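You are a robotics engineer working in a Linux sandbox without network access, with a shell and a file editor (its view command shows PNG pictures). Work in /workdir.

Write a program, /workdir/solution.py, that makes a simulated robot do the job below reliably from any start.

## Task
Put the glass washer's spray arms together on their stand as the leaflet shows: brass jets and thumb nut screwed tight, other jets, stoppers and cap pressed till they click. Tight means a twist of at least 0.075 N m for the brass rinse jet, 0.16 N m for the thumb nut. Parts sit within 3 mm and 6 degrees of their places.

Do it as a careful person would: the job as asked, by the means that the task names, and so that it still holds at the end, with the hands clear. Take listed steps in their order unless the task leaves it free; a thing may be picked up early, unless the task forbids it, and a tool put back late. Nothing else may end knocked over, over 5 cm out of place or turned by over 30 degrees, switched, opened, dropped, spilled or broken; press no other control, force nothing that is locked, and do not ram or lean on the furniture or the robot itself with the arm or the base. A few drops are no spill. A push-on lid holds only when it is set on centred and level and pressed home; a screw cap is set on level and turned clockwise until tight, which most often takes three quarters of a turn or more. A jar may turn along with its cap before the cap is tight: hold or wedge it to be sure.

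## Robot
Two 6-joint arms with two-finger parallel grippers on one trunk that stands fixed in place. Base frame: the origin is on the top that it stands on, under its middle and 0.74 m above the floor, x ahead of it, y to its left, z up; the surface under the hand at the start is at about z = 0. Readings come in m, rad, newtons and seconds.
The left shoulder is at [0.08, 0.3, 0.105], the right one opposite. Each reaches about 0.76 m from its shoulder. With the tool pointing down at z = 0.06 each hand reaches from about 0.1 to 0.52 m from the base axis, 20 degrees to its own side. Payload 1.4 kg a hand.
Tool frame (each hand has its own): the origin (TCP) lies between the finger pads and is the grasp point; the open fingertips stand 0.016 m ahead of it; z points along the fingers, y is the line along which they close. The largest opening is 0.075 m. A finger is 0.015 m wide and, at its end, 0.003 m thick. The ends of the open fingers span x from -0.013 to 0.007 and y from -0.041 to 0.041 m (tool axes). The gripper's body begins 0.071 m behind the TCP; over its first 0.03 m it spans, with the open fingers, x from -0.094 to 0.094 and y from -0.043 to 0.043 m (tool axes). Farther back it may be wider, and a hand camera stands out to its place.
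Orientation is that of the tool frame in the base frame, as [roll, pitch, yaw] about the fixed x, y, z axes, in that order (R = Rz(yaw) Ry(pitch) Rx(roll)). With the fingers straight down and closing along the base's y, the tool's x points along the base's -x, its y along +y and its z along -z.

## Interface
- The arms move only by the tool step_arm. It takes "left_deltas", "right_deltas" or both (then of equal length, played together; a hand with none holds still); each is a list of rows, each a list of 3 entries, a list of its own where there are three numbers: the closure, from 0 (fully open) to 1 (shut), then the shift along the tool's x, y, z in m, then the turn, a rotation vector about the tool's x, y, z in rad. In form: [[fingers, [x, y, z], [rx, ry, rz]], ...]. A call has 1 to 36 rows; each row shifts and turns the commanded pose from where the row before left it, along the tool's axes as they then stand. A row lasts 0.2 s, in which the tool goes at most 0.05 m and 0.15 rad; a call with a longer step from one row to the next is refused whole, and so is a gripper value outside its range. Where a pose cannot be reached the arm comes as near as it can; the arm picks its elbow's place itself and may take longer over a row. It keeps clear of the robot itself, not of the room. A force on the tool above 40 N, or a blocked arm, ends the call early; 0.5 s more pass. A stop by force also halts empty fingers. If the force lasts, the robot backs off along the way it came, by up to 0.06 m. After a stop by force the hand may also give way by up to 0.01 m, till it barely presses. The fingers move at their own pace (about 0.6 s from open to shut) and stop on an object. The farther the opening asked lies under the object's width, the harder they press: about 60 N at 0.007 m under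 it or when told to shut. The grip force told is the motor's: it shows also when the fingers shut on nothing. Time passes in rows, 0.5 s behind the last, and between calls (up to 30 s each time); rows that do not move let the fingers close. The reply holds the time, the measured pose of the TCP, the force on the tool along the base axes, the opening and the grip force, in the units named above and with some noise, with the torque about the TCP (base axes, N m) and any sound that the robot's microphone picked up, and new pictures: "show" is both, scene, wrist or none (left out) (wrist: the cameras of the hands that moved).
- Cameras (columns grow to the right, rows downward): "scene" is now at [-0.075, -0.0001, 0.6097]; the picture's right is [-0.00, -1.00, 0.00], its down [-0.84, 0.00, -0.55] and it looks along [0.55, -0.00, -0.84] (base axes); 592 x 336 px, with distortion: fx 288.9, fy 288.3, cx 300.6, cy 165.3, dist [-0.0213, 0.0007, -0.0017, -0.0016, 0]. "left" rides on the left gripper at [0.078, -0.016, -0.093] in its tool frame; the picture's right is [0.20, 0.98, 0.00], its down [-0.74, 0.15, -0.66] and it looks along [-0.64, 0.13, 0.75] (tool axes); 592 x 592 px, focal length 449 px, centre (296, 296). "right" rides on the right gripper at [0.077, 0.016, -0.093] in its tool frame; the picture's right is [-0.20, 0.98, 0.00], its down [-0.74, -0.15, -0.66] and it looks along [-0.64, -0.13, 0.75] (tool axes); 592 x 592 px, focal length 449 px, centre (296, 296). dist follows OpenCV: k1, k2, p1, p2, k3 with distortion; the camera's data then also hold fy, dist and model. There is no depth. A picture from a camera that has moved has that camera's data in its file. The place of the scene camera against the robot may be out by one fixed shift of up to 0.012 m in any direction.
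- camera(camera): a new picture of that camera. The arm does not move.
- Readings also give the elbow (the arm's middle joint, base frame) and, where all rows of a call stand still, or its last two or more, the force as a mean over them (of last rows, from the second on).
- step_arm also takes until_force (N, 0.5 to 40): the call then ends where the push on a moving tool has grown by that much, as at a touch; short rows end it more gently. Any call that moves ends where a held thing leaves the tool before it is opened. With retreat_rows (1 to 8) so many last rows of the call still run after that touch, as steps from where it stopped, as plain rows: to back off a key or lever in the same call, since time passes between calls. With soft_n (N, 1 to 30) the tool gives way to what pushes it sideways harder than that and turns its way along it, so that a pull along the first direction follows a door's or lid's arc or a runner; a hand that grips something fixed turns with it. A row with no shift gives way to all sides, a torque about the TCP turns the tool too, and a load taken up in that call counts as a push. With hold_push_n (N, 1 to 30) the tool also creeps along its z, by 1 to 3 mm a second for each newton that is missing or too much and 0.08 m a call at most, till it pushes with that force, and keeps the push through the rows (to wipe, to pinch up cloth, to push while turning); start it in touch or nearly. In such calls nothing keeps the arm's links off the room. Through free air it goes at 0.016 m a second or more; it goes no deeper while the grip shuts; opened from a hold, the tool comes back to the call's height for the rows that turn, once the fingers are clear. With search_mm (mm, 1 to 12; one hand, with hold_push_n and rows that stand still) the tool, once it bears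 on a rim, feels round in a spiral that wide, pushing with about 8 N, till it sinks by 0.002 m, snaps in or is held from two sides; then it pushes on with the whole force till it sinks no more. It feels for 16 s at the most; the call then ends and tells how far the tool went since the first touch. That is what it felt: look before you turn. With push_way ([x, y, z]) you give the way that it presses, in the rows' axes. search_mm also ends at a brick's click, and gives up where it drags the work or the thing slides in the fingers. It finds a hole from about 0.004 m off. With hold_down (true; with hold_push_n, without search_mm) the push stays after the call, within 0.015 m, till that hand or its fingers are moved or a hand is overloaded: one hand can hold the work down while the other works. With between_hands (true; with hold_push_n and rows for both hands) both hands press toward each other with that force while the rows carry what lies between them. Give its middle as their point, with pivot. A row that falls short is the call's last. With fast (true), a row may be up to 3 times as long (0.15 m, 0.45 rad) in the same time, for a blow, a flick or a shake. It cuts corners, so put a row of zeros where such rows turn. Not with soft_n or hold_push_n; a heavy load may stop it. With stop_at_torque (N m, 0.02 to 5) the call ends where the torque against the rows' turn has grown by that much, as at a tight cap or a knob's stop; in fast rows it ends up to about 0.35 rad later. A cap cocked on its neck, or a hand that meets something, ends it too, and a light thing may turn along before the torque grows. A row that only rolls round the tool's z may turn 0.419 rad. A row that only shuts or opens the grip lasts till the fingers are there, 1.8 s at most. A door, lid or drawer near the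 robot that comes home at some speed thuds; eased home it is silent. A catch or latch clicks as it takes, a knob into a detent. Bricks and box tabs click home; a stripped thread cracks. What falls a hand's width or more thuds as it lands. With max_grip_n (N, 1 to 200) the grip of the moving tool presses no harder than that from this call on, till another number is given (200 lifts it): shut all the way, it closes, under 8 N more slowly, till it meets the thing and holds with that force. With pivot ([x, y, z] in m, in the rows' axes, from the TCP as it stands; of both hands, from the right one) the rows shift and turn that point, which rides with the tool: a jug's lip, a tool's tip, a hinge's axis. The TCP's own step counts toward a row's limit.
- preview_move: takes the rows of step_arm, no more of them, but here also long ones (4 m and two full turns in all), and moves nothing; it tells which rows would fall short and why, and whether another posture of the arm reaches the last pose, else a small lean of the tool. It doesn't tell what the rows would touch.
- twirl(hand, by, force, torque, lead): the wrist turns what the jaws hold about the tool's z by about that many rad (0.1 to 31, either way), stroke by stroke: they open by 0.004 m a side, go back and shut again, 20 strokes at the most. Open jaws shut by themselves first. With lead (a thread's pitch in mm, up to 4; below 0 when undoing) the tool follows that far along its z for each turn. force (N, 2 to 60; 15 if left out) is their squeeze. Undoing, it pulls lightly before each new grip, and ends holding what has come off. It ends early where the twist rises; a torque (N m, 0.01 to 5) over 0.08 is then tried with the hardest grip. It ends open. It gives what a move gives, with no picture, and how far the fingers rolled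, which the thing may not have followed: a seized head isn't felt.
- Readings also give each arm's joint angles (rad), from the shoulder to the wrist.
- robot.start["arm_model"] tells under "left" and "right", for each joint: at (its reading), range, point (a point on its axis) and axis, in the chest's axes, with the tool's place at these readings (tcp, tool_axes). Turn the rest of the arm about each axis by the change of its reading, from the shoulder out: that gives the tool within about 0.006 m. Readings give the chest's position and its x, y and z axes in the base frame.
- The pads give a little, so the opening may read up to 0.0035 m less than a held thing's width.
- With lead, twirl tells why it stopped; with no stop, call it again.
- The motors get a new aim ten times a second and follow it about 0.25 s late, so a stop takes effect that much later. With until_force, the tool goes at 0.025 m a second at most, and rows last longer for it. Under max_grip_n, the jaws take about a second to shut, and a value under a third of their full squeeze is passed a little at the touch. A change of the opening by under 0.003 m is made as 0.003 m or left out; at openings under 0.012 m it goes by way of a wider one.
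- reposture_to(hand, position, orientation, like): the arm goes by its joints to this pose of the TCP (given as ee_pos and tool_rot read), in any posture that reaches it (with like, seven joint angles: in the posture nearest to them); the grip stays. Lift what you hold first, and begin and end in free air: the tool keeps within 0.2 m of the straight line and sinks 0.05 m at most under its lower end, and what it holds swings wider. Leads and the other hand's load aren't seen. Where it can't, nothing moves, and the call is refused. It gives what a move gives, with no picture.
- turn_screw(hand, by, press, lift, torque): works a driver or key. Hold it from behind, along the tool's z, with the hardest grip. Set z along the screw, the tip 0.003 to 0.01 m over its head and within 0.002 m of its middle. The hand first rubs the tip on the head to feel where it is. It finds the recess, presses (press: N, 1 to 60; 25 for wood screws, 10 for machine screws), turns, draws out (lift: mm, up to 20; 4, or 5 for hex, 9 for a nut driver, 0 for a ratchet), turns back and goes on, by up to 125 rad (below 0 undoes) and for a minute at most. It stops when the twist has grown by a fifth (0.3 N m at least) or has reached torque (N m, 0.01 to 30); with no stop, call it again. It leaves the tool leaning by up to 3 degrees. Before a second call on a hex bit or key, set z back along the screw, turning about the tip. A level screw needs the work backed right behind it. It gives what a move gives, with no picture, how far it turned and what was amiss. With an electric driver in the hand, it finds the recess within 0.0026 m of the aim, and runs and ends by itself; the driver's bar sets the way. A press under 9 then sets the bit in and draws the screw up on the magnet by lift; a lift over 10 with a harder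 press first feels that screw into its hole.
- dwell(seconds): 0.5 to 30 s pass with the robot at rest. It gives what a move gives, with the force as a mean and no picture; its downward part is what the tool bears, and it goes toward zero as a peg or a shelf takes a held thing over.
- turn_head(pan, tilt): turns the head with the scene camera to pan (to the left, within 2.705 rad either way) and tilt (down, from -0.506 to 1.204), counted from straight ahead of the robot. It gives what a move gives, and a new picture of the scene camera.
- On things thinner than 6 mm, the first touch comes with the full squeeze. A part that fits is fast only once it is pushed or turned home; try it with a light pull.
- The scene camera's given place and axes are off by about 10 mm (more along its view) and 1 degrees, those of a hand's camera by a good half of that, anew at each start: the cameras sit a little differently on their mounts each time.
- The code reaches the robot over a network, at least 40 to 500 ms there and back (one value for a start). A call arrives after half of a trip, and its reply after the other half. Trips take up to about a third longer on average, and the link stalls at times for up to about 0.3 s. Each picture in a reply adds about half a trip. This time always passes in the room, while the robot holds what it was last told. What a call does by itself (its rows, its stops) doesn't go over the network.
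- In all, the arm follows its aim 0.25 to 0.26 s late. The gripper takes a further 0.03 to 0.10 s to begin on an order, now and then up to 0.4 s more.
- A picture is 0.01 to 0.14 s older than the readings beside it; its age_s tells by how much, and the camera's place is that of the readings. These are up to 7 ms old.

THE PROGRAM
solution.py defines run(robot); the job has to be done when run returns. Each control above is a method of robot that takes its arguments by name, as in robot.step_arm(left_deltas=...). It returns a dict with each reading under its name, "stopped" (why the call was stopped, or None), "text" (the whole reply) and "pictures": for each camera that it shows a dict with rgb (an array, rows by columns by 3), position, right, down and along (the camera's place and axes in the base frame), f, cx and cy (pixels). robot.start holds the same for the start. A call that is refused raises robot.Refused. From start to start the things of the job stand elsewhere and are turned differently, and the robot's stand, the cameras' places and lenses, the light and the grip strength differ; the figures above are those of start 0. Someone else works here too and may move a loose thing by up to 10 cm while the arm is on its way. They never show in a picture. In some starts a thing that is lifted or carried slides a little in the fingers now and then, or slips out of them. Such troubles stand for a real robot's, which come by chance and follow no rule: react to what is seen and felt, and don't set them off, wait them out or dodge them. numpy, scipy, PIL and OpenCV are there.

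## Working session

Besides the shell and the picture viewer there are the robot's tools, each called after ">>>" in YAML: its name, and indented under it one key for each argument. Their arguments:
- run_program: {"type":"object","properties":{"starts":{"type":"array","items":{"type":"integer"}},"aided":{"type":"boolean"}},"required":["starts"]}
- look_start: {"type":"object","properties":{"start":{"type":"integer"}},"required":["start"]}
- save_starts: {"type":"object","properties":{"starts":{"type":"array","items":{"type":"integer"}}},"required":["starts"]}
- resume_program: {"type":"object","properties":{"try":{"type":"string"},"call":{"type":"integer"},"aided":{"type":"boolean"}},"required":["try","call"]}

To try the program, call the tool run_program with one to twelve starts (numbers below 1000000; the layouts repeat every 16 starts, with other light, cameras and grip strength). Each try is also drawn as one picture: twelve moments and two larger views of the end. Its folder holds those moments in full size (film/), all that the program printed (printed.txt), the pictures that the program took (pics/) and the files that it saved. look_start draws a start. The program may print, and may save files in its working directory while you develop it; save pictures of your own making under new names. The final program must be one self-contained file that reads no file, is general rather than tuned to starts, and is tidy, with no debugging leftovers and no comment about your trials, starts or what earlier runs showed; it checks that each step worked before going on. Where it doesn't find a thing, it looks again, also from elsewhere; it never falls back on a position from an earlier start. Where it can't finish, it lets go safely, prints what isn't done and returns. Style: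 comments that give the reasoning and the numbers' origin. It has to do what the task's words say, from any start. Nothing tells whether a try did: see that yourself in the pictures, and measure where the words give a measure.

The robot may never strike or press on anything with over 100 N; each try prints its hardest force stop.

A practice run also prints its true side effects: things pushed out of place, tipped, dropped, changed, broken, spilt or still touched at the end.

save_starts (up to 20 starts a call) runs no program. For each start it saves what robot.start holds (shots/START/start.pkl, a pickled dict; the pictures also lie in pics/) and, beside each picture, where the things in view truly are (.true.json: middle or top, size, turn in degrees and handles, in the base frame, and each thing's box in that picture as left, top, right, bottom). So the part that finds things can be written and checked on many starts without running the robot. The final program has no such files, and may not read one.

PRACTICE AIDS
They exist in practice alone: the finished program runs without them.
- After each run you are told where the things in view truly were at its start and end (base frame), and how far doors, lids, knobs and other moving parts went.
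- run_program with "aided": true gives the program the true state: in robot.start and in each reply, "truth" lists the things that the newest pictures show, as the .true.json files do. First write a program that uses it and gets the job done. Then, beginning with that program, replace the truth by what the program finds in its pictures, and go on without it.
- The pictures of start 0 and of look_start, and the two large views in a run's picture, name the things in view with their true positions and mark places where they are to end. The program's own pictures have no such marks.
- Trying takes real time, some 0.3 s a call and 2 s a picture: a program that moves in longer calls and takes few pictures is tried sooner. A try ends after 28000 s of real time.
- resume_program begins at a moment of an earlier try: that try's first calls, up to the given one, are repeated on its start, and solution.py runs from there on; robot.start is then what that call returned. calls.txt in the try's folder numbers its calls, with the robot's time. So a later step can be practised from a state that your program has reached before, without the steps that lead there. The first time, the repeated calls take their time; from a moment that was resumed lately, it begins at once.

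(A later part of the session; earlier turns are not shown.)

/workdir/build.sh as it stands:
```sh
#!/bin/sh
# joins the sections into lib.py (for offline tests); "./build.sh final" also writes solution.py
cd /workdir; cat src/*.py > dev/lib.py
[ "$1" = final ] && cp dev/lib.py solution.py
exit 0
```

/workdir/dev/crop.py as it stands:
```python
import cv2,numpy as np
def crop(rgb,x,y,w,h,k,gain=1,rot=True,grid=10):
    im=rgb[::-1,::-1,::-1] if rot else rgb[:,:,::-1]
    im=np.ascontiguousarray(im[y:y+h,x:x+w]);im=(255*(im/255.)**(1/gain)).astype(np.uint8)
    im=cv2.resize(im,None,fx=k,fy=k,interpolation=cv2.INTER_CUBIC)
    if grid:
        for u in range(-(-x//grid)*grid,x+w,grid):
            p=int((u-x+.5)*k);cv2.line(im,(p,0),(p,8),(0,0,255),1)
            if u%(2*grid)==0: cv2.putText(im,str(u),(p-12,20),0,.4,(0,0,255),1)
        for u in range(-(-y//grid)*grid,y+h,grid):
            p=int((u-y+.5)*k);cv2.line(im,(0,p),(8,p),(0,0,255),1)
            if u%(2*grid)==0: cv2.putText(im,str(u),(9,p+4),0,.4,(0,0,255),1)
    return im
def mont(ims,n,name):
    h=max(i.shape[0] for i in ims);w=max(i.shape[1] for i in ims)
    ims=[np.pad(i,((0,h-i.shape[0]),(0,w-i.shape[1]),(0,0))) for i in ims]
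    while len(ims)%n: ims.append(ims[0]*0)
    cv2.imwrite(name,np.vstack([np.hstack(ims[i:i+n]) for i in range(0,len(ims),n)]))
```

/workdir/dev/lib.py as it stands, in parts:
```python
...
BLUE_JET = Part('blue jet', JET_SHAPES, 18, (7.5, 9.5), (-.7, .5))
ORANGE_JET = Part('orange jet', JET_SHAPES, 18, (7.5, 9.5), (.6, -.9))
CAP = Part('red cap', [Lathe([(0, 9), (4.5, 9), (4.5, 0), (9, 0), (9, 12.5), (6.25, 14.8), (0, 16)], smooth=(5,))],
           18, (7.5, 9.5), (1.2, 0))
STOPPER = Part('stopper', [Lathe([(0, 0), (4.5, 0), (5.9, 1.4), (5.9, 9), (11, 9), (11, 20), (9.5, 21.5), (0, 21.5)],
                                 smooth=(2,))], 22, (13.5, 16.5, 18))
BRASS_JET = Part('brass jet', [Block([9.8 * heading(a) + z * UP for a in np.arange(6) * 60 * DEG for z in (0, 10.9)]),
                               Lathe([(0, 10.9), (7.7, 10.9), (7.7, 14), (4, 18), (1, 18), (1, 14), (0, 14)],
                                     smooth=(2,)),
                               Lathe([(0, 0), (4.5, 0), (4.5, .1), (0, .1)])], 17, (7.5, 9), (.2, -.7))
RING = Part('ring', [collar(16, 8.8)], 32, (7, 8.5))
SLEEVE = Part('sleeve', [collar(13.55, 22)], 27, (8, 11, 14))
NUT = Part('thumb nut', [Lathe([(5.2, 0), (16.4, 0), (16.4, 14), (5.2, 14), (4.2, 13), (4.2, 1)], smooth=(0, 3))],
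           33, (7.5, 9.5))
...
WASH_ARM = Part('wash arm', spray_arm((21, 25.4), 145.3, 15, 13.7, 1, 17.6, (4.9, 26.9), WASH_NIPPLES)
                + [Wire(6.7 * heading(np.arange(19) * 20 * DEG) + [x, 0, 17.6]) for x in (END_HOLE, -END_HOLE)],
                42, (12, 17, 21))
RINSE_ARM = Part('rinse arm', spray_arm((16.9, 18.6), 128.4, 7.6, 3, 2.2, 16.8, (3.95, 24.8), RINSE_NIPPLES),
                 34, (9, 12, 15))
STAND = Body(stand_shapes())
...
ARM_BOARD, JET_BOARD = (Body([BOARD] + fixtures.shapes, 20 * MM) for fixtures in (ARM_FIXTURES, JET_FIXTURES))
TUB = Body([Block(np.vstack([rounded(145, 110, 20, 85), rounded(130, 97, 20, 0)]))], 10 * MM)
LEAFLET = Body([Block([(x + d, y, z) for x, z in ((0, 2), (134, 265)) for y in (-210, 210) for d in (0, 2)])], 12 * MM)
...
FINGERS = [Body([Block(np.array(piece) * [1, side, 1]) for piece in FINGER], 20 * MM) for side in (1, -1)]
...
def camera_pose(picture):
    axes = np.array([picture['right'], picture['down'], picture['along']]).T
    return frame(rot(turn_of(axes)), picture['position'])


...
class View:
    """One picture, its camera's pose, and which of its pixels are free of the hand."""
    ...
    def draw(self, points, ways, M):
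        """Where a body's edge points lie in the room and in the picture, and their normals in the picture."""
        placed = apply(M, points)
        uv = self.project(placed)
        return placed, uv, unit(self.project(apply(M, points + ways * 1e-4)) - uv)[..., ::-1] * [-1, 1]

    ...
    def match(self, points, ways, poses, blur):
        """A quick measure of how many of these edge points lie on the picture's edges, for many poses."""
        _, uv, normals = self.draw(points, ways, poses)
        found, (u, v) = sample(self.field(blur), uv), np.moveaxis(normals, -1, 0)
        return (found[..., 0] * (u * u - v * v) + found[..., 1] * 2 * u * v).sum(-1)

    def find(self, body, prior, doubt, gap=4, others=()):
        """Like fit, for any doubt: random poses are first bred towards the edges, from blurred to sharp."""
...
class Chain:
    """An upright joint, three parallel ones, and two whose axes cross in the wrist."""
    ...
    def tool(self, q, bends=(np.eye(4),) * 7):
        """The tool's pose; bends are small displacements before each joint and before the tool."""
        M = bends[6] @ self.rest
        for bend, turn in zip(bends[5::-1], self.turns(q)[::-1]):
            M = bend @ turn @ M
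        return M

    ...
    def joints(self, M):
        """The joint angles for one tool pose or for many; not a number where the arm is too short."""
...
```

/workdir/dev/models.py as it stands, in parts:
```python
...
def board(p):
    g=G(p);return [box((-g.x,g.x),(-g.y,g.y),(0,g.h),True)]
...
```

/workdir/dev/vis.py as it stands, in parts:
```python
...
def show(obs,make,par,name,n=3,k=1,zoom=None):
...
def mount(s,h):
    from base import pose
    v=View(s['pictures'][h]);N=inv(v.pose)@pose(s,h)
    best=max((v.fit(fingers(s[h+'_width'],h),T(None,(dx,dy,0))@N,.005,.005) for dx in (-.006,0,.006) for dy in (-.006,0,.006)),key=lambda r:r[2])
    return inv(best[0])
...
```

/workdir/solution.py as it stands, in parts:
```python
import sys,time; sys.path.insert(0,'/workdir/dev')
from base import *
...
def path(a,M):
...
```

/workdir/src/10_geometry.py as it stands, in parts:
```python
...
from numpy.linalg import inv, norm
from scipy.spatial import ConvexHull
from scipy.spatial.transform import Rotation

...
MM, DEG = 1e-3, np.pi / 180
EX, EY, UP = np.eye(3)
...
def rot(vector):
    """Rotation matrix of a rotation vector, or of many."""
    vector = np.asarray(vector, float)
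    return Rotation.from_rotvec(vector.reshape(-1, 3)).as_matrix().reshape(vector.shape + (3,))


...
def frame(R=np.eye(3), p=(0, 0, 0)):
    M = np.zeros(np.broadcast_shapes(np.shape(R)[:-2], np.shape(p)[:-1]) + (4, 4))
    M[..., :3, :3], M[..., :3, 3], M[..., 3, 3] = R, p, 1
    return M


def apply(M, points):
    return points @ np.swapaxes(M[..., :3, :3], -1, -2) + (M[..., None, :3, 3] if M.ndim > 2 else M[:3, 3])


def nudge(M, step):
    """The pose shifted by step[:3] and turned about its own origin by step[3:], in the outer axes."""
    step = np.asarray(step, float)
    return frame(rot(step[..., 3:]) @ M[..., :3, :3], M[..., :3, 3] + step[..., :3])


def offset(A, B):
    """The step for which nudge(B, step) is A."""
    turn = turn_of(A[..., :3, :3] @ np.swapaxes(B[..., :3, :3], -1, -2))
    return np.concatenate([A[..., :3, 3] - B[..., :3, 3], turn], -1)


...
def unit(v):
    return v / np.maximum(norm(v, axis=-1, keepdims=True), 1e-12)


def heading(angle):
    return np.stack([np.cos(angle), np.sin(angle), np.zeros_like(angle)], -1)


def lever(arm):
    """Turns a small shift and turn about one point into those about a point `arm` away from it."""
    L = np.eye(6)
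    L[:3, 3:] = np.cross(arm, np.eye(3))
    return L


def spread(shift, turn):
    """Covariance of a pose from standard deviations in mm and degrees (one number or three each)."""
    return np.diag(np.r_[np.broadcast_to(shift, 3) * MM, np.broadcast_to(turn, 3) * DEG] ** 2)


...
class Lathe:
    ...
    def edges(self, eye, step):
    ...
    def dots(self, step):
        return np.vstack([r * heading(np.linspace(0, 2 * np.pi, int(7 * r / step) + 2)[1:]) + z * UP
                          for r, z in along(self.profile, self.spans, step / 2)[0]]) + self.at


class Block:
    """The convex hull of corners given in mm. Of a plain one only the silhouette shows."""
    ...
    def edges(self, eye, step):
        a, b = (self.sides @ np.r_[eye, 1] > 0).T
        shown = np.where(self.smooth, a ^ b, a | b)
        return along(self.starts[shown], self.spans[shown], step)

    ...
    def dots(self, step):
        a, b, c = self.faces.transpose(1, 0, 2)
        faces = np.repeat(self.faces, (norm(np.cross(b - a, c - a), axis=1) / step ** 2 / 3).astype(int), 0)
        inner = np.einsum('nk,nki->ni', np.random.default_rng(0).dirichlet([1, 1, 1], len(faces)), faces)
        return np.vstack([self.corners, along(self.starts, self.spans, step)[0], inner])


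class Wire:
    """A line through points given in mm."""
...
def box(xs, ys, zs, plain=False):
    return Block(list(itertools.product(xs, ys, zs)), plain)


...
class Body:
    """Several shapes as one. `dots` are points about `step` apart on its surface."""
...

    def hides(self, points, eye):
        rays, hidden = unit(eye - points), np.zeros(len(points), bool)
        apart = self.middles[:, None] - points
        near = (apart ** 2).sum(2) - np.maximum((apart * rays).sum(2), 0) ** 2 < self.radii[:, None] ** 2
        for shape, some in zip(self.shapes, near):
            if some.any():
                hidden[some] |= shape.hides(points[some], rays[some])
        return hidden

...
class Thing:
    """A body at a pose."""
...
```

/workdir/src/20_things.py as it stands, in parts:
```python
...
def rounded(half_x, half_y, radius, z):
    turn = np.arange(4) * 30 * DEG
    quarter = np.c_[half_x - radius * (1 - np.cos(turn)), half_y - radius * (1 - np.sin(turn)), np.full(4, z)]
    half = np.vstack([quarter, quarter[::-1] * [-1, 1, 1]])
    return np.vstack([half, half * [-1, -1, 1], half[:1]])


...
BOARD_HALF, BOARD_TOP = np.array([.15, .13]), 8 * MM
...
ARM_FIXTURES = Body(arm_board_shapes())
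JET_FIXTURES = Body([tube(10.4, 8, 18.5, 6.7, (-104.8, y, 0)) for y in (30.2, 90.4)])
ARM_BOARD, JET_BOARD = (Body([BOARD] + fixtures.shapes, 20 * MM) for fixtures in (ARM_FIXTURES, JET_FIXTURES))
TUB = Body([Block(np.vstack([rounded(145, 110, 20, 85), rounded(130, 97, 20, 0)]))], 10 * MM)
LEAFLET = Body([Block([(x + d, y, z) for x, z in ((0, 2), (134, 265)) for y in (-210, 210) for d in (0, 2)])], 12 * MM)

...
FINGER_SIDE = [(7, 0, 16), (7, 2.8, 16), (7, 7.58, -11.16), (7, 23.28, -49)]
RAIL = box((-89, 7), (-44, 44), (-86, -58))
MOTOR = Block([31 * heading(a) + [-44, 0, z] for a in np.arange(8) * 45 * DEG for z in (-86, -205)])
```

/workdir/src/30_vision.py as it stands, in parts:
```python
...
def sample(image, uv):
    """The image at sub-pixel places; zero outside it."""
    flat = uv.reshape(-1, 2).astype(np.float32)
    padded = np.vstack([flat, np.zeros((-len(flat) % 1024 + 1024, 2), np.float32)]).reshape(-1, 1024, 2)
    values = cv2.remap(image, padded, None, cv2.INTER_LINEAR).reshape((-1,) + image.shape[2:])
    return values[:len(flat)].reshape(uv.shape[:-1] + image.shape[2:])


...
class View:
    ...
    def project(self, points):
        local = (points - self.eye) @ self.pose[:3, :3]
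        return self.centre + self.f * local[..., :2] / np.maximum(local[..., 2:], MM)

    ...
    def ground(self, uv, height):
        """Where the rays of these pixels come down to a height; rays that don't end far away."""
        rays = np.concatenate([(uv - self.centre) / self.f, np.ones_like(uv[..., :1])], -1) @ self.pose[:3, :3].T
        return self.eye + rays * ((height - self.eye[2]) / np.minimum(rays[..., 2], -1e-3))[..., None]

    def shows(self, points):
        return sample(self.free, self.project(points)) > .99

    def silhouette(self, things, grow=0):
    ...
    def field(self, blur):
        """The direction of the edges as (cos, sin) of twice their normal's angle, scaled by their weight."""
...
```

```bash
cd /workdir && cat > src/50_arm.py <<'E'
# ---------------------------------------------------------------- moving an arm

class Setback(Exception):
    """A step went wrong in a way that a new attempt may put right."""


class Arm:
    """One arm: its readings, the estimate of how far they are off, and moves that allow for friction.

    `error` holds a small displacement before each joint and before the tool (7 x 6), half of each joint's
    backlash (6), and what is left over near the present posture (6).
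    """

    def __init__(self, robot, hand):
        self.robot, self.hand, self.chain = robot, hand, Chain(robot.start, hand)
        self.side = 1 if hand == 'left' else -1
        self.error = np.r_[np.zeros(42), 4e-3, np.zeros(11)]
        self.correct(0)
        self.friction = np.array([4, 13, 13, 9, 9, 9]) * 1e-3  # rad by which a moving joint trails its command
        self.drag, self.play = np.zeros(6), np.zeros(6)  # -1 to 1: where each joint is in that lag and its backlash
        self.opening, self.held, self.q = .075, None, None
        self.read(robot.start)
        self.looked_from = self.q
        self.mount = self.find_mount(View(robot.start['pictures'][hand]))
        eye = self.mount[:3, 3] / MM + [4, 0, -12]
        self.lens = Block(list(itertools.product((-17, 17), repeat=3)) @ self.mount[:3, :3].T + eye)
        self.rod = Block([end + corner for end in (eye, np.array([-18, 0, -115]))
                          for corner in itertools.product((-6, 6), repeat=3)])

    def doubt(self):
        """2 mm and 0.6 degrees a link and 1.2 degrees a joint add up to the 2 to 6 degrees told for the tool."""
        links = [spread(2, .6) + np.outer(*[np.r_[0, 0, 0, axis]] * 2) * .02 ** 2 for axis in self.chain.axes]
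        return block_diag(*links, spread(2, .6), np.eye(6) * 2e-3 ** 2, LOCAL_DOUBT)

    def correct(self, change):
        self.error = self.error + change
        places = frame(p=[*self.chain.points, self.chain.rest[:3, 3]])
        self.bends = nudge(places, self.error[:42].reshape(7, 6) + np.outer(np.arange(7) == 6, self.error[48:]))
        self.bends = self.bends @ inv(places)

    def rates(self):
        """How the camera moves with each entry of `error`."""
        per_bend, per_joint = self.chain.rates(self.q)
        return lever(self.camera[:3, 3] - self.pose[:3, 3]) @ np.hstack([*per_bend, -per_joint * self.play, per_bend[6]])

    def find_mount(self, view):
        """The camera's true place on the hand, from where the edges of the open fingers show."""
        wires = Body([Wire((np.array(line) + [0, self.width / 2 / MM, 0]) * [1, side, 1])
                      for line in (FINGER_SIDE, FINGER_BACK) for side in (1, -1)])
        told = self.chain.tool(self.q)
        doubt = lever(told[:3, 3] - view.eye) @ spread(4, .45) @ lever(told[:3, 3] - view.eye).T
        fits = [view.fit(wires, nudge(told, np.r_[view.pose[:3, :2] @ shift * MM, 0, 0, 0]), doubt, told,
                         reaches=(12, 8, 5, 3, 2, 2)) for shift in itertools.product((-5, 0, 5), repeat=2)]
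        return inv(max(fits, key=lambda fit: fit.score).pose) @ view.pose

    def read(self, reply):
        told = frame(Rotation.from_euler('xyz', reply[self.hand + '_tool_rot']).as_matrix(), reply[self.hand + '_ee_pos'])
        q = self.chain.joints(told)
        if self.q is not None:
            self.play = np.clip(self.play + (q - self.q) / 4e-3, -1, 1)
        self.q, self.reply = q, reply
        self.width, self.force = reply[self.hand + '_width'], np.array(reply[self.hand + '_wrist_force'])

    @property
    def angles(self):
        """The joints' angles beyond their backlash."""
        return self.q - self.error[42:48] * self.play

    @property
    def pose(self):
        return self.pose_at(self.angles)

    @property
    def camera(self):
        return self.pose @ self.mount

    def pose_at(self, angles):
        return self.chain.tool(angles, self.bends)

    def angles_for(self, M):
        """The joint angles at which the tool truly has this pose, or these poses."""
        q = self.chain.joints(M @ inv(self.pose) @ self.chain.tool(self.angles))
        for _ in range(3):
            q = np.where(np.isnan(q), self.angles, q)
            q = self.chain.joints(M @ inv(self.pose_at(q)) @ self.chain.tool(q))
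        return q

    def fingers(self):
        return [Thing(body, self.pose @ frame(p=side * self.width / 2 * EY)) for body, side in zip(FINGERS, (1, -1))]
E
cat > src/60_world.py <<'E'
# ---------------------------------------------------------------- what is where

LOCAL_DOUBT = spread(.6, .15)  # of a hand's pose, what a calibration of the links leaves unexplained
FIT_DOUBT = spread(.25, .1)  # of a fitted pose, from the errors of the shapes themselves
ON_TABLE = spread((15, 15, .2), (.05, .05, 4))
INVENTORY = {RING: 3, WASH_ARM: 1, SLEEVE: 1, RINSE_ARM: 1, BLUE_JET: 4, ORANGE_JET: 2, STOPPER: 2, BRASS_JET: 4,
             NUT: 1, CAP: 1}


class Head:
    """The scene camera, as an owner of errors like an arm."""

    def __init__(self, picture):
        self.camera = camera_pose(picture)

    def correct(self, change):
        self.camera = nudge(self.camera, change)

    def rates(self):
        return np.eye(6)


class World:
    """One Kalman filter over the errors of the cameras' poses and the poses of all things.

    Whatever a picture shows thus both locates that thing and calibrates the arm that took the picture.
    """

    def __init__(self, arms):
        self.arms, self.cover, self.slots = arms, np.zeros((0, 0)), {}
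        for arm in arms:
            self.enter(arm, arm.doubt())

    @property
    def things(self):
        return [owner for owner in self.slots if isinstance(owner, Thing)]

    def enter(self, owner, doubt):
        self.slots[owner] = np.arange(len(doubt)) + len(self.cover)
        self.cover = block_diag(self.cover, doubt)
        return owner

    def forget(self, thing):
        gone = self.slots.pop(thing)
        self.cover = np.delete(np.delete(self.cover, gone, 0), gone, 1)
        self.slots = {owner: slot - 6 * (slot[0] > gone[0]) for owner, slot in self.slots.items()}

    def sight(self, view, thing):
        """How the thing's pose as the camera sees it depends on the filter's state."""
        H = np.zeros((6, len(self.cover)))
        H[:, self.slots[view.owner]] = -lever(thing.pose[:3, 3] - view.eye) @ view.owner.rates()
        if thing in self.slots:
            H[:, self.slots[thing]] = np.eye(6)
        return H

    def in_front(self, view, point, radius, but=None):
        """The things that may hide something of a ball."""
        way = point - view.eye
        return [thing for thing in self.things if thing is not but and not norm(
            np.cross(thing.middle - view.eye, unit(way))) > thing.kind.radius + radius]

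    def observe(self, view, thing, least=.3):
        """Fits a known thing and, if that share of its edges is there, learns from it. Returns the fit."""
        H = self.sight(view, thing)
        doubt = H @ self.cover @ H.T + FIT_DOUBT
        others = self.in_front(view, thing.middle, thing.kind.radius, thing)
        fit = view.find(thing.kind, thing.pose, doubt, 3 + 2 * (thing.kind.radius > .05), others)
        if fit.score > least:
            gain = self.cover @ H.T @ inv(np.eye(6) + fit.info @ doubt)
            change = gain @ (fit.info @ offset(fit.pose, thing.pose) + fit.pull)
            self.cover -= gain @ fit.info @ H @ self.cover
            self.cover = (self.cover + self.cover.T) / 2
            for owner, slot in self.slots.items():
                owner.correct(change[slot])
            view.pose = view.owner.camera
        return fit

    def locate_furniture(self, picture):
        """Finds the large things in a picture of the scene camera, each by trying it all over its end of the table."""
        view = View(picture)
        view.owner = self.enter(Head(picture), spread(10, 1))

        def locate(body, xs, ys, yaws):
            places = np.array(list(itertools.product(np.arange(*xs, 6 * MM), np.arange(*ys, 6 * MM), [0])))
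            found = []
            for R in rot(np.outer(np.arange(*yaws, 3) * DEG, UP)):
                points, ways = view.edges(body, frame(R, places.mean(0)), 4, ())
                merit = view.match(points[::1 + len(points) // 90], ways[::1 + len(points) // 90], frame(R, places), 1)
                found.append((merit.max() / len(points[::1 + len(points) // 90]), frame(R, places[merit.argmax()])))
            fits = [view.fit(body, M, spread((5, 5, 8), (.7, .7, 2)), gap=3)
                    for _, M in sorted(found, key=lambda pair: -pair[0])[:5]]
            best = max(fits, key=lambda fit: fit.score)
            x, y, yaw = *best.pose[:2, 3], np.arctan2(best.pose[1, 0], best.pose[0, 0])
            thing = self.enter(Thing(body, frame(rot(yaw * UP), (x, y, 0))), ON_TABLE)
            thing.score = self.observe(view, thing, .2).score
            return thing

        self.stand = locate(STAND, (.18, .46), (-.28, .1), (0, 180))
        self.boards = [locate(ARM_BOARD, (.24, .42), (.12, .38), (-15, 16)),
                       locate(JET_BOARD, (.24, .42), (-.53, -.28), (-15, 16))]
        self.tub = locate(TUB, (.2, .4), (.42, .66), (-6, 7))
        self.leaflet = locate(LEAFLET, (.44, .6), (-.22, .12), (-9, 10))
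E
python3 - <<'E'
s=open('/workdir/src/10_geometry.py').read()
s=s.replace("from scipy.spatial import ConvexHull\n","from scipy.linalg import block_diag\nfrom scipy.spatial import ConvexHull\n")
s=s.replace('''    def hides(self, points, eye):
        back = inv(self.pose)''','''    def correct(self, change):
        self.pose = nudge(self.pose, change)

    def hides(self, points, eye):
        back = inv(self.pose)''')
open('/workdir/src/10_geometry.py','w').write(s)
E
cat > dev/util.py <<'E'
import sys,pickle,time,glob;sys.path.insert(0,'/workdir/dev')
from lib import *
from crop import mont,crop
np.set_printoptions(suppress=True,linewidth=200,precision=2)
TR=pickle.load(open('/workdir/tmp/truth.pkl','rb'))
class Fake:
    def __init__(s,start): s.start=start
def overlay(v,things,k=1,gain=.7,flip=False,gap=5,box=None):
    im=cv2.resize((255*(v.rgb[:,:,::-1]/255.)**gain).astype(np.uint8),None,fx=k,fy=k,interpolation=cv2.INTER_CUBIC)
    for t in things:
        for p in v.draw(*v.edges(t.kind,t.pose,gap,()),t.pose)[1]: cv2.circle(im,tuple((((p+.5)*k-.5)*8).astype(int)),7,(0,255,0) if isinstance(t.kind,Part) else (0,0,255),-1,cv2.LINE_AA,3)
    if box is not None: im=im[int(box[1]*k):int(box[3]*k),int(box[0]*k):int(box[2]*k)]
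    return np.ascontiguousarray(im[::-1,::-1] if flip else im)
def xyyaw(M): return '(%d,%d,%d)'%(M[0,3]*1000,M[1,3]*1000,np.degrees(np.arctan2(M[1,0],M[0,0])))
E
cat > tmp/t.py <<'E'
import sys;sys.path.insert(0,'dev')
from util import *
ims=[]
for st in range(16):
    s=pickle.load(open(f'shots/{st}/start.pkl','rb'));t=time.time()
    arms=[Arm(Fake(s),h) for h in('left','right')];t1=time.time()
    w=World(arms);w.locate_furniture(s['pictures']['scene'])
    tr={k[1]:t for k,t in TR.items() if k[0]==st}
    o=''
    for th,n in zip(w.things,('spray arm stand','arm board','jet board','laundry tub','leaflet')):
        o+=' | %s %.2f'%(xyyaw(th.pose),th.score)+(' %s'%((th.pose[:2,3]-tr[n]['centre'][:2])*1000).astype(int) if n in tr else '')
    print(st,round(t1-t,1),round(time.time()-t1,1),o)
    v=View(s['pictures']['scene']);v.pose=[o for o in w.slots if isinstance(o,Head)][0].camera
    if st in(1,7,8,14): ims.append(overlay(v,w.things,1.5,gap=3))
mont(ims,2,'tmp/m1.png')
E
./build.sh; python3 tmp/t.py
```

```text
0 0.6 6.1  | (330,-100,90) 0.74 [5 4] | (325,262,0) 0.64 [0 7] | (329,-395,0) 0.59 [4 4] | (289,545,2) 0.36 [ 0 10] | (514,-85,2) 0.73
1 0.5 5.7  | (319,-88,91) 0.68 [-5 16] | (305,274,1) 0.58 [-19  19] | (323,-387,0) 0.52 [-1 12] | (240,461,1) 0.39 [-49 -73] | (511,-16,4) 0.69 [-88  21]
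2 0.5 5.2  | (334,-103,89) 0.70 [6 0] | (335,261,-3) 0.61 [3 0] | (328,-398,0) 0.56 [3 1] | (293,538,0) 0.44 [3 3] | (532,-47,0) 0.73 [-74   0]
3 0.5 5.1  | (328,-100,90) 0.71 [3 4] | (324,262,0) 0.63 [0 7] | (325,-399,-1) 0.54 [0 0] | (243,400,-6) 0.36 [ -46 -134] | (507,-68,0) 0.71 [-97   6]
4 0.4 6.1  | (324,-93,90) 0.66 [ 0 11] | (312,272,-1) 0.62 [-2 13] | (322,-388,-2) 0.51 [-4 14] | (247,418,-1) 0.43 [ -42 -116] | (520,-16,0) 0.60 [-82  13]
5 0.4 6.7  | (319,-119,90) 0.75 [ -5 -14] | (315,243,0) 0.66 [ -9 -11] | (317,-415,0) 0.64 [ -7 -15] | (271,477,4) 0.32 [-18 -57] | (496,-67,-1) 0.72 [-101   -9]
6 0.6 7.1  | (257,-94,91) 0.73 [ 7 13] | (321,228,1) 0.32 [  6 -31] | (328,-386,0) 0.58 [ 3 13] | (267,454,0) 0.36 [-22 -80] | (502,-50,-1) 0.68 [-87  16]
7 0.5 6.9  | (297,-93,5) 0.69 [13 -2] | (338,252,0) 0.63 [13 -2] | (333,-403,0) 0.57 [ 8 -3] | (303,536,0) 0.41 [13  1] | (543,-67,-1) 0.67 [-66   0]
8 0.4 6.4  | (346,-113,91) 0.72 [6 9] | (326,215,0) 0.66 [ 1 10] | (333,-440,0) 0.57 [8 9] | (333,500,0) 0.39 [43 15] | (522,-76,-1) 0.65 [-81  15]
9 0.4 6.0  | (343,-96,90) 0.70 [18  8] | (337,268,1) 0.65 [10 10] | (345,-391,1) 0.53 [20  8] | (294,548,1) 0.42 [ 4 13] | (516,-41,0) 0.62 [-82  11]
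10 0.4 5.5  | (322,-112,89) 0.68 [-2 -7] | (324,249,0) 0.63 [ 0 -5] | (317,-407,0) 0.49 [-7 -7] | (261,440,0) 0.43 [-28 -94] | (505,-51,-2) 0.50 [-97  -5]
11 0.4 4.7  | (307,-110,92) 0.70 [ 5 -4] | (333,252,-1) 0.62 [ 8 -2] | (322,-410,-1) 0.39 [ -2 -10] | (263,441,-1) 0.39 [-26 -93] | (517,-95,-2) 0.72 [-73  -2]
12 0.4 5.4  | (344,-144,90) 0.68 | (332,215,0) 0.66 | (335,-441,0) 0.53 | (295,500,0) 0.43 | (530,-137,0) 0.70
13 0.5 5.6  | (319,-94,89) 0.72 | (319,267,0) 0.68 | (312,-388,0) 0.59 | (285,552,0) 0.48 | (517,27,-1) 0.72
14 0.5 5.4  | (313,-122,88) 0.74 [-11 -17] | (320,240,-1) 0.66 [ -4 -14] | (303,-417,0) 0.57 [-21 -17] | (293,527,-1) 0.51 [ 3 -7] | (511,-117,-5) 0.71 [-89 -15]
15 0.4 6.0  | (326,-98,89) 0.69 [1 6] | (327,264,0) 0.63 [2 9] | (319,-391,0) 0.46 [-5  8] | (249,405,-7) 0.31 [ -40 -129] | (525,-25,0) 0.67 [-78   5]
```

View /workdir/tmp/m1.png

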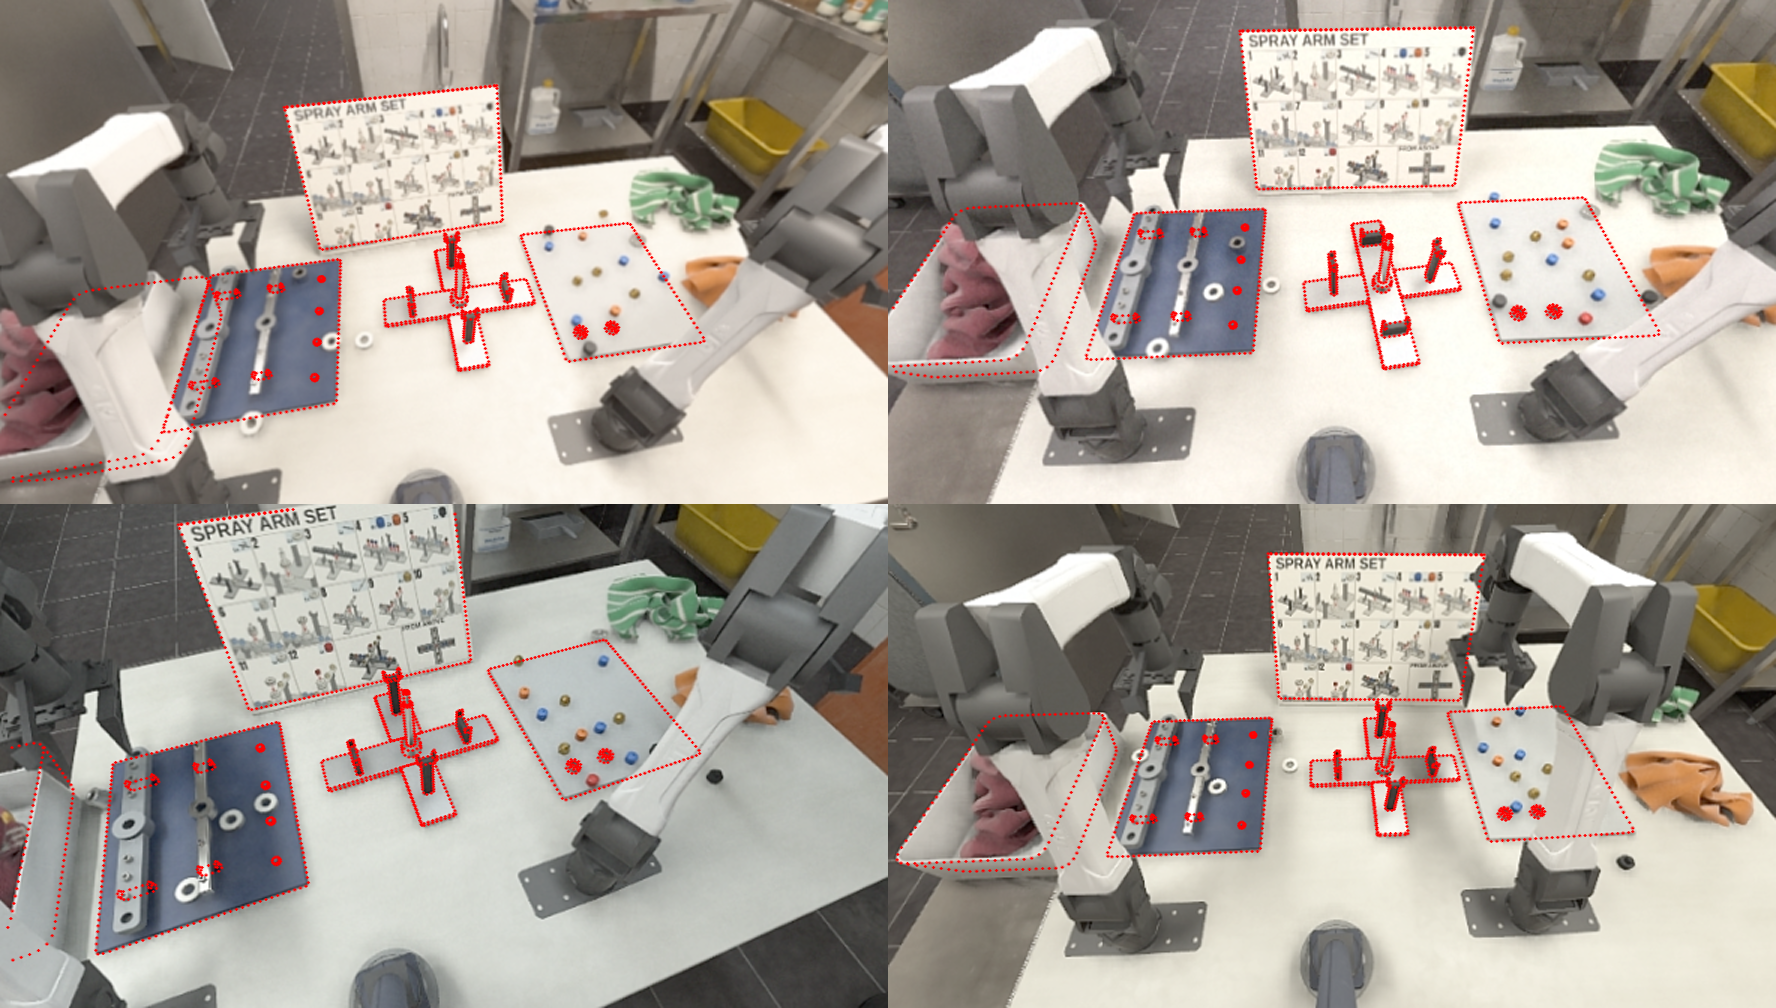

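```bash
cd /workdir && cat > tmp/t.py <<'E'
import sys;sys.path.insert(0,'dev')
from util import *
ims=[]
for f in sorted(glob.glob('runs/009_*/log.pkl'))+['runs/010_start14/log.pkl','runs/010_start15/log.pkl']:
    s,L=pickle.load(open(f,'rb'));st=int(f.split('start')[1].split('/')[0])
    t=[t for k,t in TR.items() if k[0]==st and k[1]=='leaflet']
    c=t[0]['centre'] if t else (.6,-.08)
    u,w=np.meshgrid(np.arange(230,-230,-.7),np.arange(150,-20,-.7));P=np.dstack([c[0]*1000-96+w*.451,c[1]*1000+u,w*.892])/1000
    vs=[View(p) for l in L for h,p in (l[2].get('pictures') or {}).items() if h!='scene']
    v=max(vs,key=lambda v:v.shows(P[::10,::10]).sum())
    im=np.ascontiguousarray(sample(v.rgb,v.project(P))[:,:,::-1]);cv2.putText(im,str(st),(5,20),0,.7,(0,0,255),2);ims.append(im)
mont(ims,3,'tmp/m1.png')
E
python3 tmp/t.py
```

```text
(no output)
```

View /workdir/tmp/m1.png

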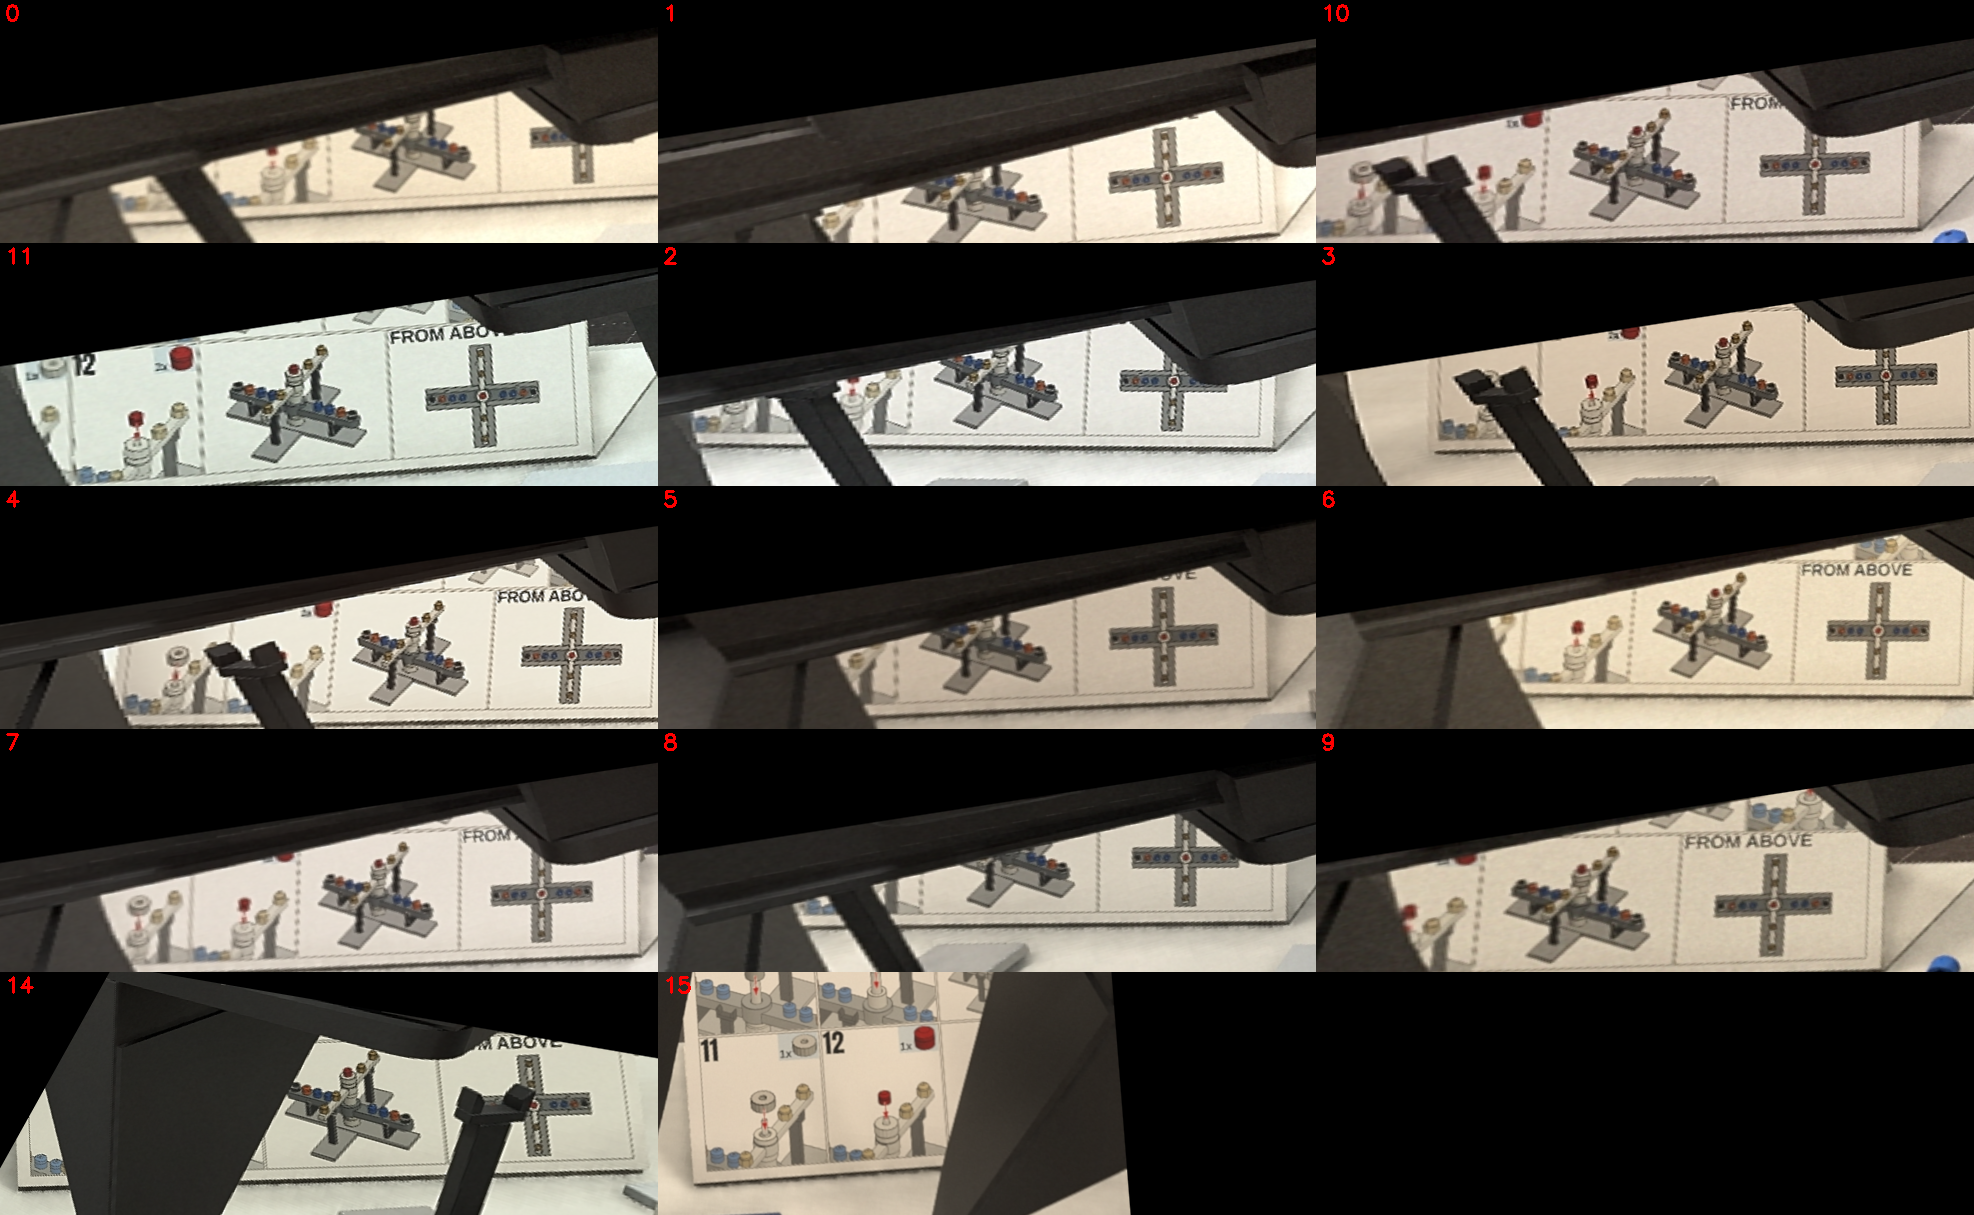

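```bash
cd /workdir && python3 - <<'E'
s=open('src/20_things.py').read()
s=s.replace('''LEAFLET = Body([Block([(x + d, y, z) for x, z in ((0, 2), (134, 265)) for y in (-210, 210) for d in (0, 2)])], 12 * MM)''',
'''LEAFLET = Body([Block([(x + d, y, z) for x, z in ((0, 1), (134, 265)) for y in (-210, 210) for d in (0, 1)]),
                Wire([(4, -200, 10), (4, 200, 10)])], 12 * MM)''').replace("rounded(145, 110, 20, 85), rounded(130, 97, 20, 0)","rounded(145, 110, 15, 85), rounded(130, 97, 15, 0)")
open('src/20_things.py','w').write(s)
s=open('src/60_world.py').read()
s+='''
    def floor(self, points, margin=0):
        """The height of the table or board under these points."""
        on = [(np.abs(apply(inv(board.pose), points)[..., :2]) < BOARD_HALF + margin).all(-1) for board in self.boards]
        return np.any(on, 0) * BOARD_TOP

    def take_in(self, arm, picture):
        """Learns from a picture of this hand's camera about every known thing in it."""
        # What the calibration leaves unexplained changes smoothly with the posture.
        kept = min(.97, np.exp(-norm(arm.q - arm.looked_from) / .6))
        local, arm.looked_from = self.slots[arm][48:], arm.q
        self.cover[local] *= kept
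        self.cover[:, local] *= kept
        self.cover[np.ix_(local, local)] += (1 - kept ** 2) * LOCAL_DOUBT
        arm.correct(np.r_[np.zeros(48), (kept - 1) * arm.error[48:]])
        view = View(picture)
        view.owner, view.pose, view.fits = arm, arm.camera, {}
        view.free[view.silhouette(arm.fingers() + [Thing(RAIL, arm.pose)], 4)] = 0
        shown = {thing: view.shows(apply(thing.pose, thing.kind.dots[::7])).mean()
                 for thing in self.things if thing not in (self.tub, self.leaflet)}
        for thing in sorted(shown, key=lambda thing: -shown[thing] * view.scale(thing.middle) * thing.kind.radius):
            if shown[thing] > .1 and view.scale(thing.middle) > (600 if thing.kind.radius > .05 else 1300):
                view.fits[thing] = self.observe(view, thing, .3 if thing.kind.radius > .05 else .5)
        return view

    def seeds(self, view):
        """Places on the table where something round shows, the roundest first."""
        uv = np.mgrid[:view.free.shape[1]:3, :view.free.shape[0]:3].T.astype(float)
        points = view.ground(uv, .015)
        scale = view.scale(points)
        known = [thing for thing in self.things if thing not in self.boards]
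        known += [Thing(body, board.pose) for body, board in zip((ARM_FIXTURES, JET_FIXTURES), self.boards)][:1]
        fresh = (scale > 1050) & (view.free[::3, ::3] > 0) & ~view.silhouette(known, 1)[::3, ::3]
        angles = np.arange(14) * 2 * np.pi / 14
        merit = np.zeros(scale.shape, np.float32)
        for radius in 7.5 * MM, 10.5 * MM, 15.5 * MM:
            circle = uv[fresh, None] + radius * scale[fresh, None, None] * heading(angles)[:, :2]
            found = sample(view.field(2), circle).reshape(len(circle), 28) @ heading(2 * angles)[:, :2].ravel() / 14
            merit[fresh] = np.maximum(merit[fresh], found)
        peaks = (merit > .22) & (merit == cv2.dilate(merit, np.ones((9, 9))))
        return points[peaks][np.argsort(-merit[peaks])]

    def rests(self, kind, view, uv):
        """The poses in which a part that shows about at this pixel may rest, each with its doubt."""
        flat, leaning = spread((3, 3, .3), (.5, .5, 12)), spread((3, 3, 2), (8, 8, 12))
        round_about = rot(np.outer(np.arange(12) * 30 * DEG, UP))
        spins = rot(np.outer([0, 20, 40] if kind is BRASS_JET else [0], DEG * UP))
        ways = [(R, flat) for R in spins]
        if kind not in (RING, SLEEVE, NUT):
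            ways += [(R @ rot(np.pi * EY), flat) for R in spins]
        ways += [(R @ rot(np.pi / 2 * EY) @ rot(30 * DEG * UP), spread((3, 3, .5), (2, 2, 12)))
                 for R in round_about[:6 if kind in (RING, SLEEVE, NUT) else 12]]
        ways += [(R @ rot(22 * DEG * EY), leaning) for R in round_about[::2]]
        point = view.ground(uv, .015)
        for floor in {float(self.floor(point, margin)) for margin in (-.016, .016)}:
            for R, doubt in ways:
                height = floor - ((kind.dots - kind.middle) @ R[2]).min()
                yield frame(R, view.ground(uv, height) - R @ kind.middle), doubt

    def identify(self, view, point, kinds):
        """The part of one of these kinds that best explains what shows about there: (score, thing, doubt)."""
        uv, others = view.project(point), self.in_front(view, point, .025)
        shifts = np.array(list(itertools.product(np.arange(-6, 7, 2), np.arange(-6, 7, 2), [0], [0], [0], [0]))) * MM
        H = self.sight(view, Thing(None, frame(p=point)))
        unsure = H @ self.cover @ H.T * np.outer(*[[0, 0, 1, 1, 1, 0]] * 2) + FIT_DOUBT
        rough = []
        for kind in kinds:
            for M, doubt in self.rests(kind, view, uv):
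                points, ways = view.edges(kind, M, 5, ())
                if len(points) > 8:
                    merit = view.match(points, ways, nudge(M, shifts), 1) / (len(points) + 5)
                    rough.append((merit.max(), kind, nudge(M, shifts[merit.argmax()]), doubt))
        found = [(0, None, None)]
        for merit, kind, M, doubt in sorted(rough, key=lambda entry: -entry[0])[:6]:
            if merit > .2:
                fit = view.fit(kind, M, doubt + unsure, reaches=(4, 3, 2), gap=3, others=others)
                found.append((fit.score * fit.count / (fit.count + 5), Thing(kind, nudge(M, offset(fit.pose, M) * [1, 1, 0, 0, 0, 1]) if doubt[2, 2] < MM ** 2 else fit.pose), doubt))
        return sorted(found, key=lambda entry: -entry[0])
'''
open('src/60_world.py','w').write(s)
E
cat > dev/d1.py <<'E'
# replays survey logs; gathers colour and score statistics with the truth's labels
from util import *
NAME={'wash jet':BLUE_JET,'drive jet':ORANGE_JET,'spindle cap':CAP,'end stopper':STOPPER,'brass rinse jet':BRASS_JET,'bearing ring':RING,'spacer sleeve':SLEEVE,'thumb nut':NUT,'wash arm':WASH_ARM,'rinse arm':RINSE_ARM}
def begin(f):
    s,L=pickle.load(open(f,'rb'));st=int(f.split('start')[1].split('/')[0])
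    arms={h:Arm(Fake(s),h) for h in('left','right')};w=World(list(arms.values()));w.locate_furniture(s['pictures']['scene'])
    w.tub.pose[:2,3]=w.boards[0].pose[:2,3]+[-.035,.28]
    pics=[(i,h,l[2]) for i,l in enumerate(L) for h in (l[2].get('pictures') or {}) if h!='scene' and h+'_ee_pos' in l[2]]
    return st,arms,w,pics
if __name__=='__main__':
  for f in sys.argv[1:]:
    st,arms,w,pics=begin(f);out=[]
    for i,h,r in pics:
        a=arms[h];a.read(r);t=time.time();p0=a.camera;v=w.take_in(a,r['pictures'][h]);t1=time.time();S=w.seeds(v)
        print(st,i,h,'%.2f %.2f'%(t1-t,time.time()-t1),offset(a.camera,p0)*([1000]*3+[57]*3),['%.2f/%d'%(f.score,f.count) for f in v.fits.values()],len(S))
        if len(out)<12:
            im=overlay(v,list(v.fits),.8)
            for p in v.project(S): cv2.circle(im,tuple((p*.8).astype(int)),5,(0,255,0),2)
            out.append(im[::-1,::-1])
    print([xyyaw(t.pose) for t in w.things])
    mont(out,4,'tmp/m1.png')
E
./build.sh; python3 dev/d1.py runs/010_start5/log.pkl
```

```text
Traceback (most recent call last):
  File "/workdir/dev/d1.py", line 14, in <module>
    a=arms[h];a.read(r);t=time.time();p0=a.camera;v=w.take_in(a,r['pictures'][h]);t1=time.time();S=w.seeds(v)
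                                                    ~~~~~~~~~^^^^^^^^^^^^^^^^^^^^
  File "/workdir/dev/lib.py", line 792, in take_in
    view.free[view.silhouette(arm.fingers() + [Thing(RAIL, arm.pose)], 4)] = 0
              ~~~~~~~~~~~~~~~^^^^^^^^^^^^^^^^^^^^^^^^^^^^^^^^^^^^^^^^^^^^
  File "/workdir/dev/lib.py", line 418, in silhouette
    for shape in thing.kind.shapes:
                 ^^^^^^^^^^^^^^^^^
AttributeError: 'Block' object has no attribute 'shapes'
```

```bash
cd /workdir && sed -i 's/^RAIL = box((-89, 7), (-44, 44), (-86, -58))/RAIL = Body([box((-89, 7), (-44, 44), (-86, -58))], 20 * MM)/' src/20_things.py && ./build.sh; python3 dev/d1.py runs/010_start5/log.pkl
```

```text
5 1 right 0.01 0.10 [0. 0. 0. 0. 0. 0.] [] 49
5 2 right 0.18 0.09 [ 1.09 -1.97  0.61 -0.67 -0.49 -1.72] ['0.73/92'] 32
5 3 right 0.17 0.07 [-4.94 -2.74 -1.6   2.3   1.11 -0.48] ['0.70/308'] 25
5 4 right 0.11 0.08 [-2.19  3.95  2.56  0.19  0.67  0.23] ['0.46/173'] 26
5 5 right 0.19 0.08 [ 0.89 -0.5  -1.51 -0.58 -0.09 -0.12] ['0.48/145', '0.57/271'] 23
5 6 right 0.13 0.05 [-1.45  1.48 -2.35  0.29  0.09 -0.22] ['0.46/103'] 17
5 7 right 0.10 0.08 [ 0.28 -1.01  0.44  0.1   0.02 -0.15] ['0.30/147'] 33
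5 9 right 0.09 0.07 [ 1.44  0.51 -1.51  0.06 -0.18 -0.1 ] ['0.81/88'] 14
5 12 right 0.11 0.08 [-1.26  0.93 -0.74 -0.05  0.    0.08] ['0.51/137'] 21
5 15 right 0.11 0.09 [ 0.21 -0.38  0.13  0.2   0.05 -0.16] ['0.43/139'] 20
5 17 right 0.01 0.15 [-0.04 -0.09  0.02 -0.05  0.04  0.05] [] 45
5 18 left 0.01 0.15 [0. 0. 0. 0. 0. 0.] [] 44
5 19 left 0.24 0.05 [-4.58 -4.08  3.17 -1.08  1.09  3.71] ['0.80/232'] 31
5 20 left 0.11 0.09 [-1.27 -5.43 -0.27  0.94 -0.    0.23] ['0.76/302'] 52
5 21 left 0.22 0.08 [ 0.45  1.38 -2.6   1.18  0.13 -0.16] ['0.74/397'] 67
5 22 left 0.22 0.08 [-0.8   0.66  0.19  0.5   0.01  0.63] ['0.72/471', '0.74/183'] 47
5 23 left 0.11 0.05 [-0.67 -0.74 -0.29 -0.15 -0.03 -0.22] ['0.78/222'] 36
5 25 left 0.10 0.06 [ 0.46  0.44  0.08  0.05 -0.06 -0.07] ['0.82/146'] 36
5 27 left 0.14 0.07 [-0.59 -0.44  0.48 -0.13 -0.13 -0.12] ['0.76/271'] 38
['(319,-108,90)', '(316,253,0)', '(318,-405,0)', '(282,533,3)', '(492,-58,-1)']
```

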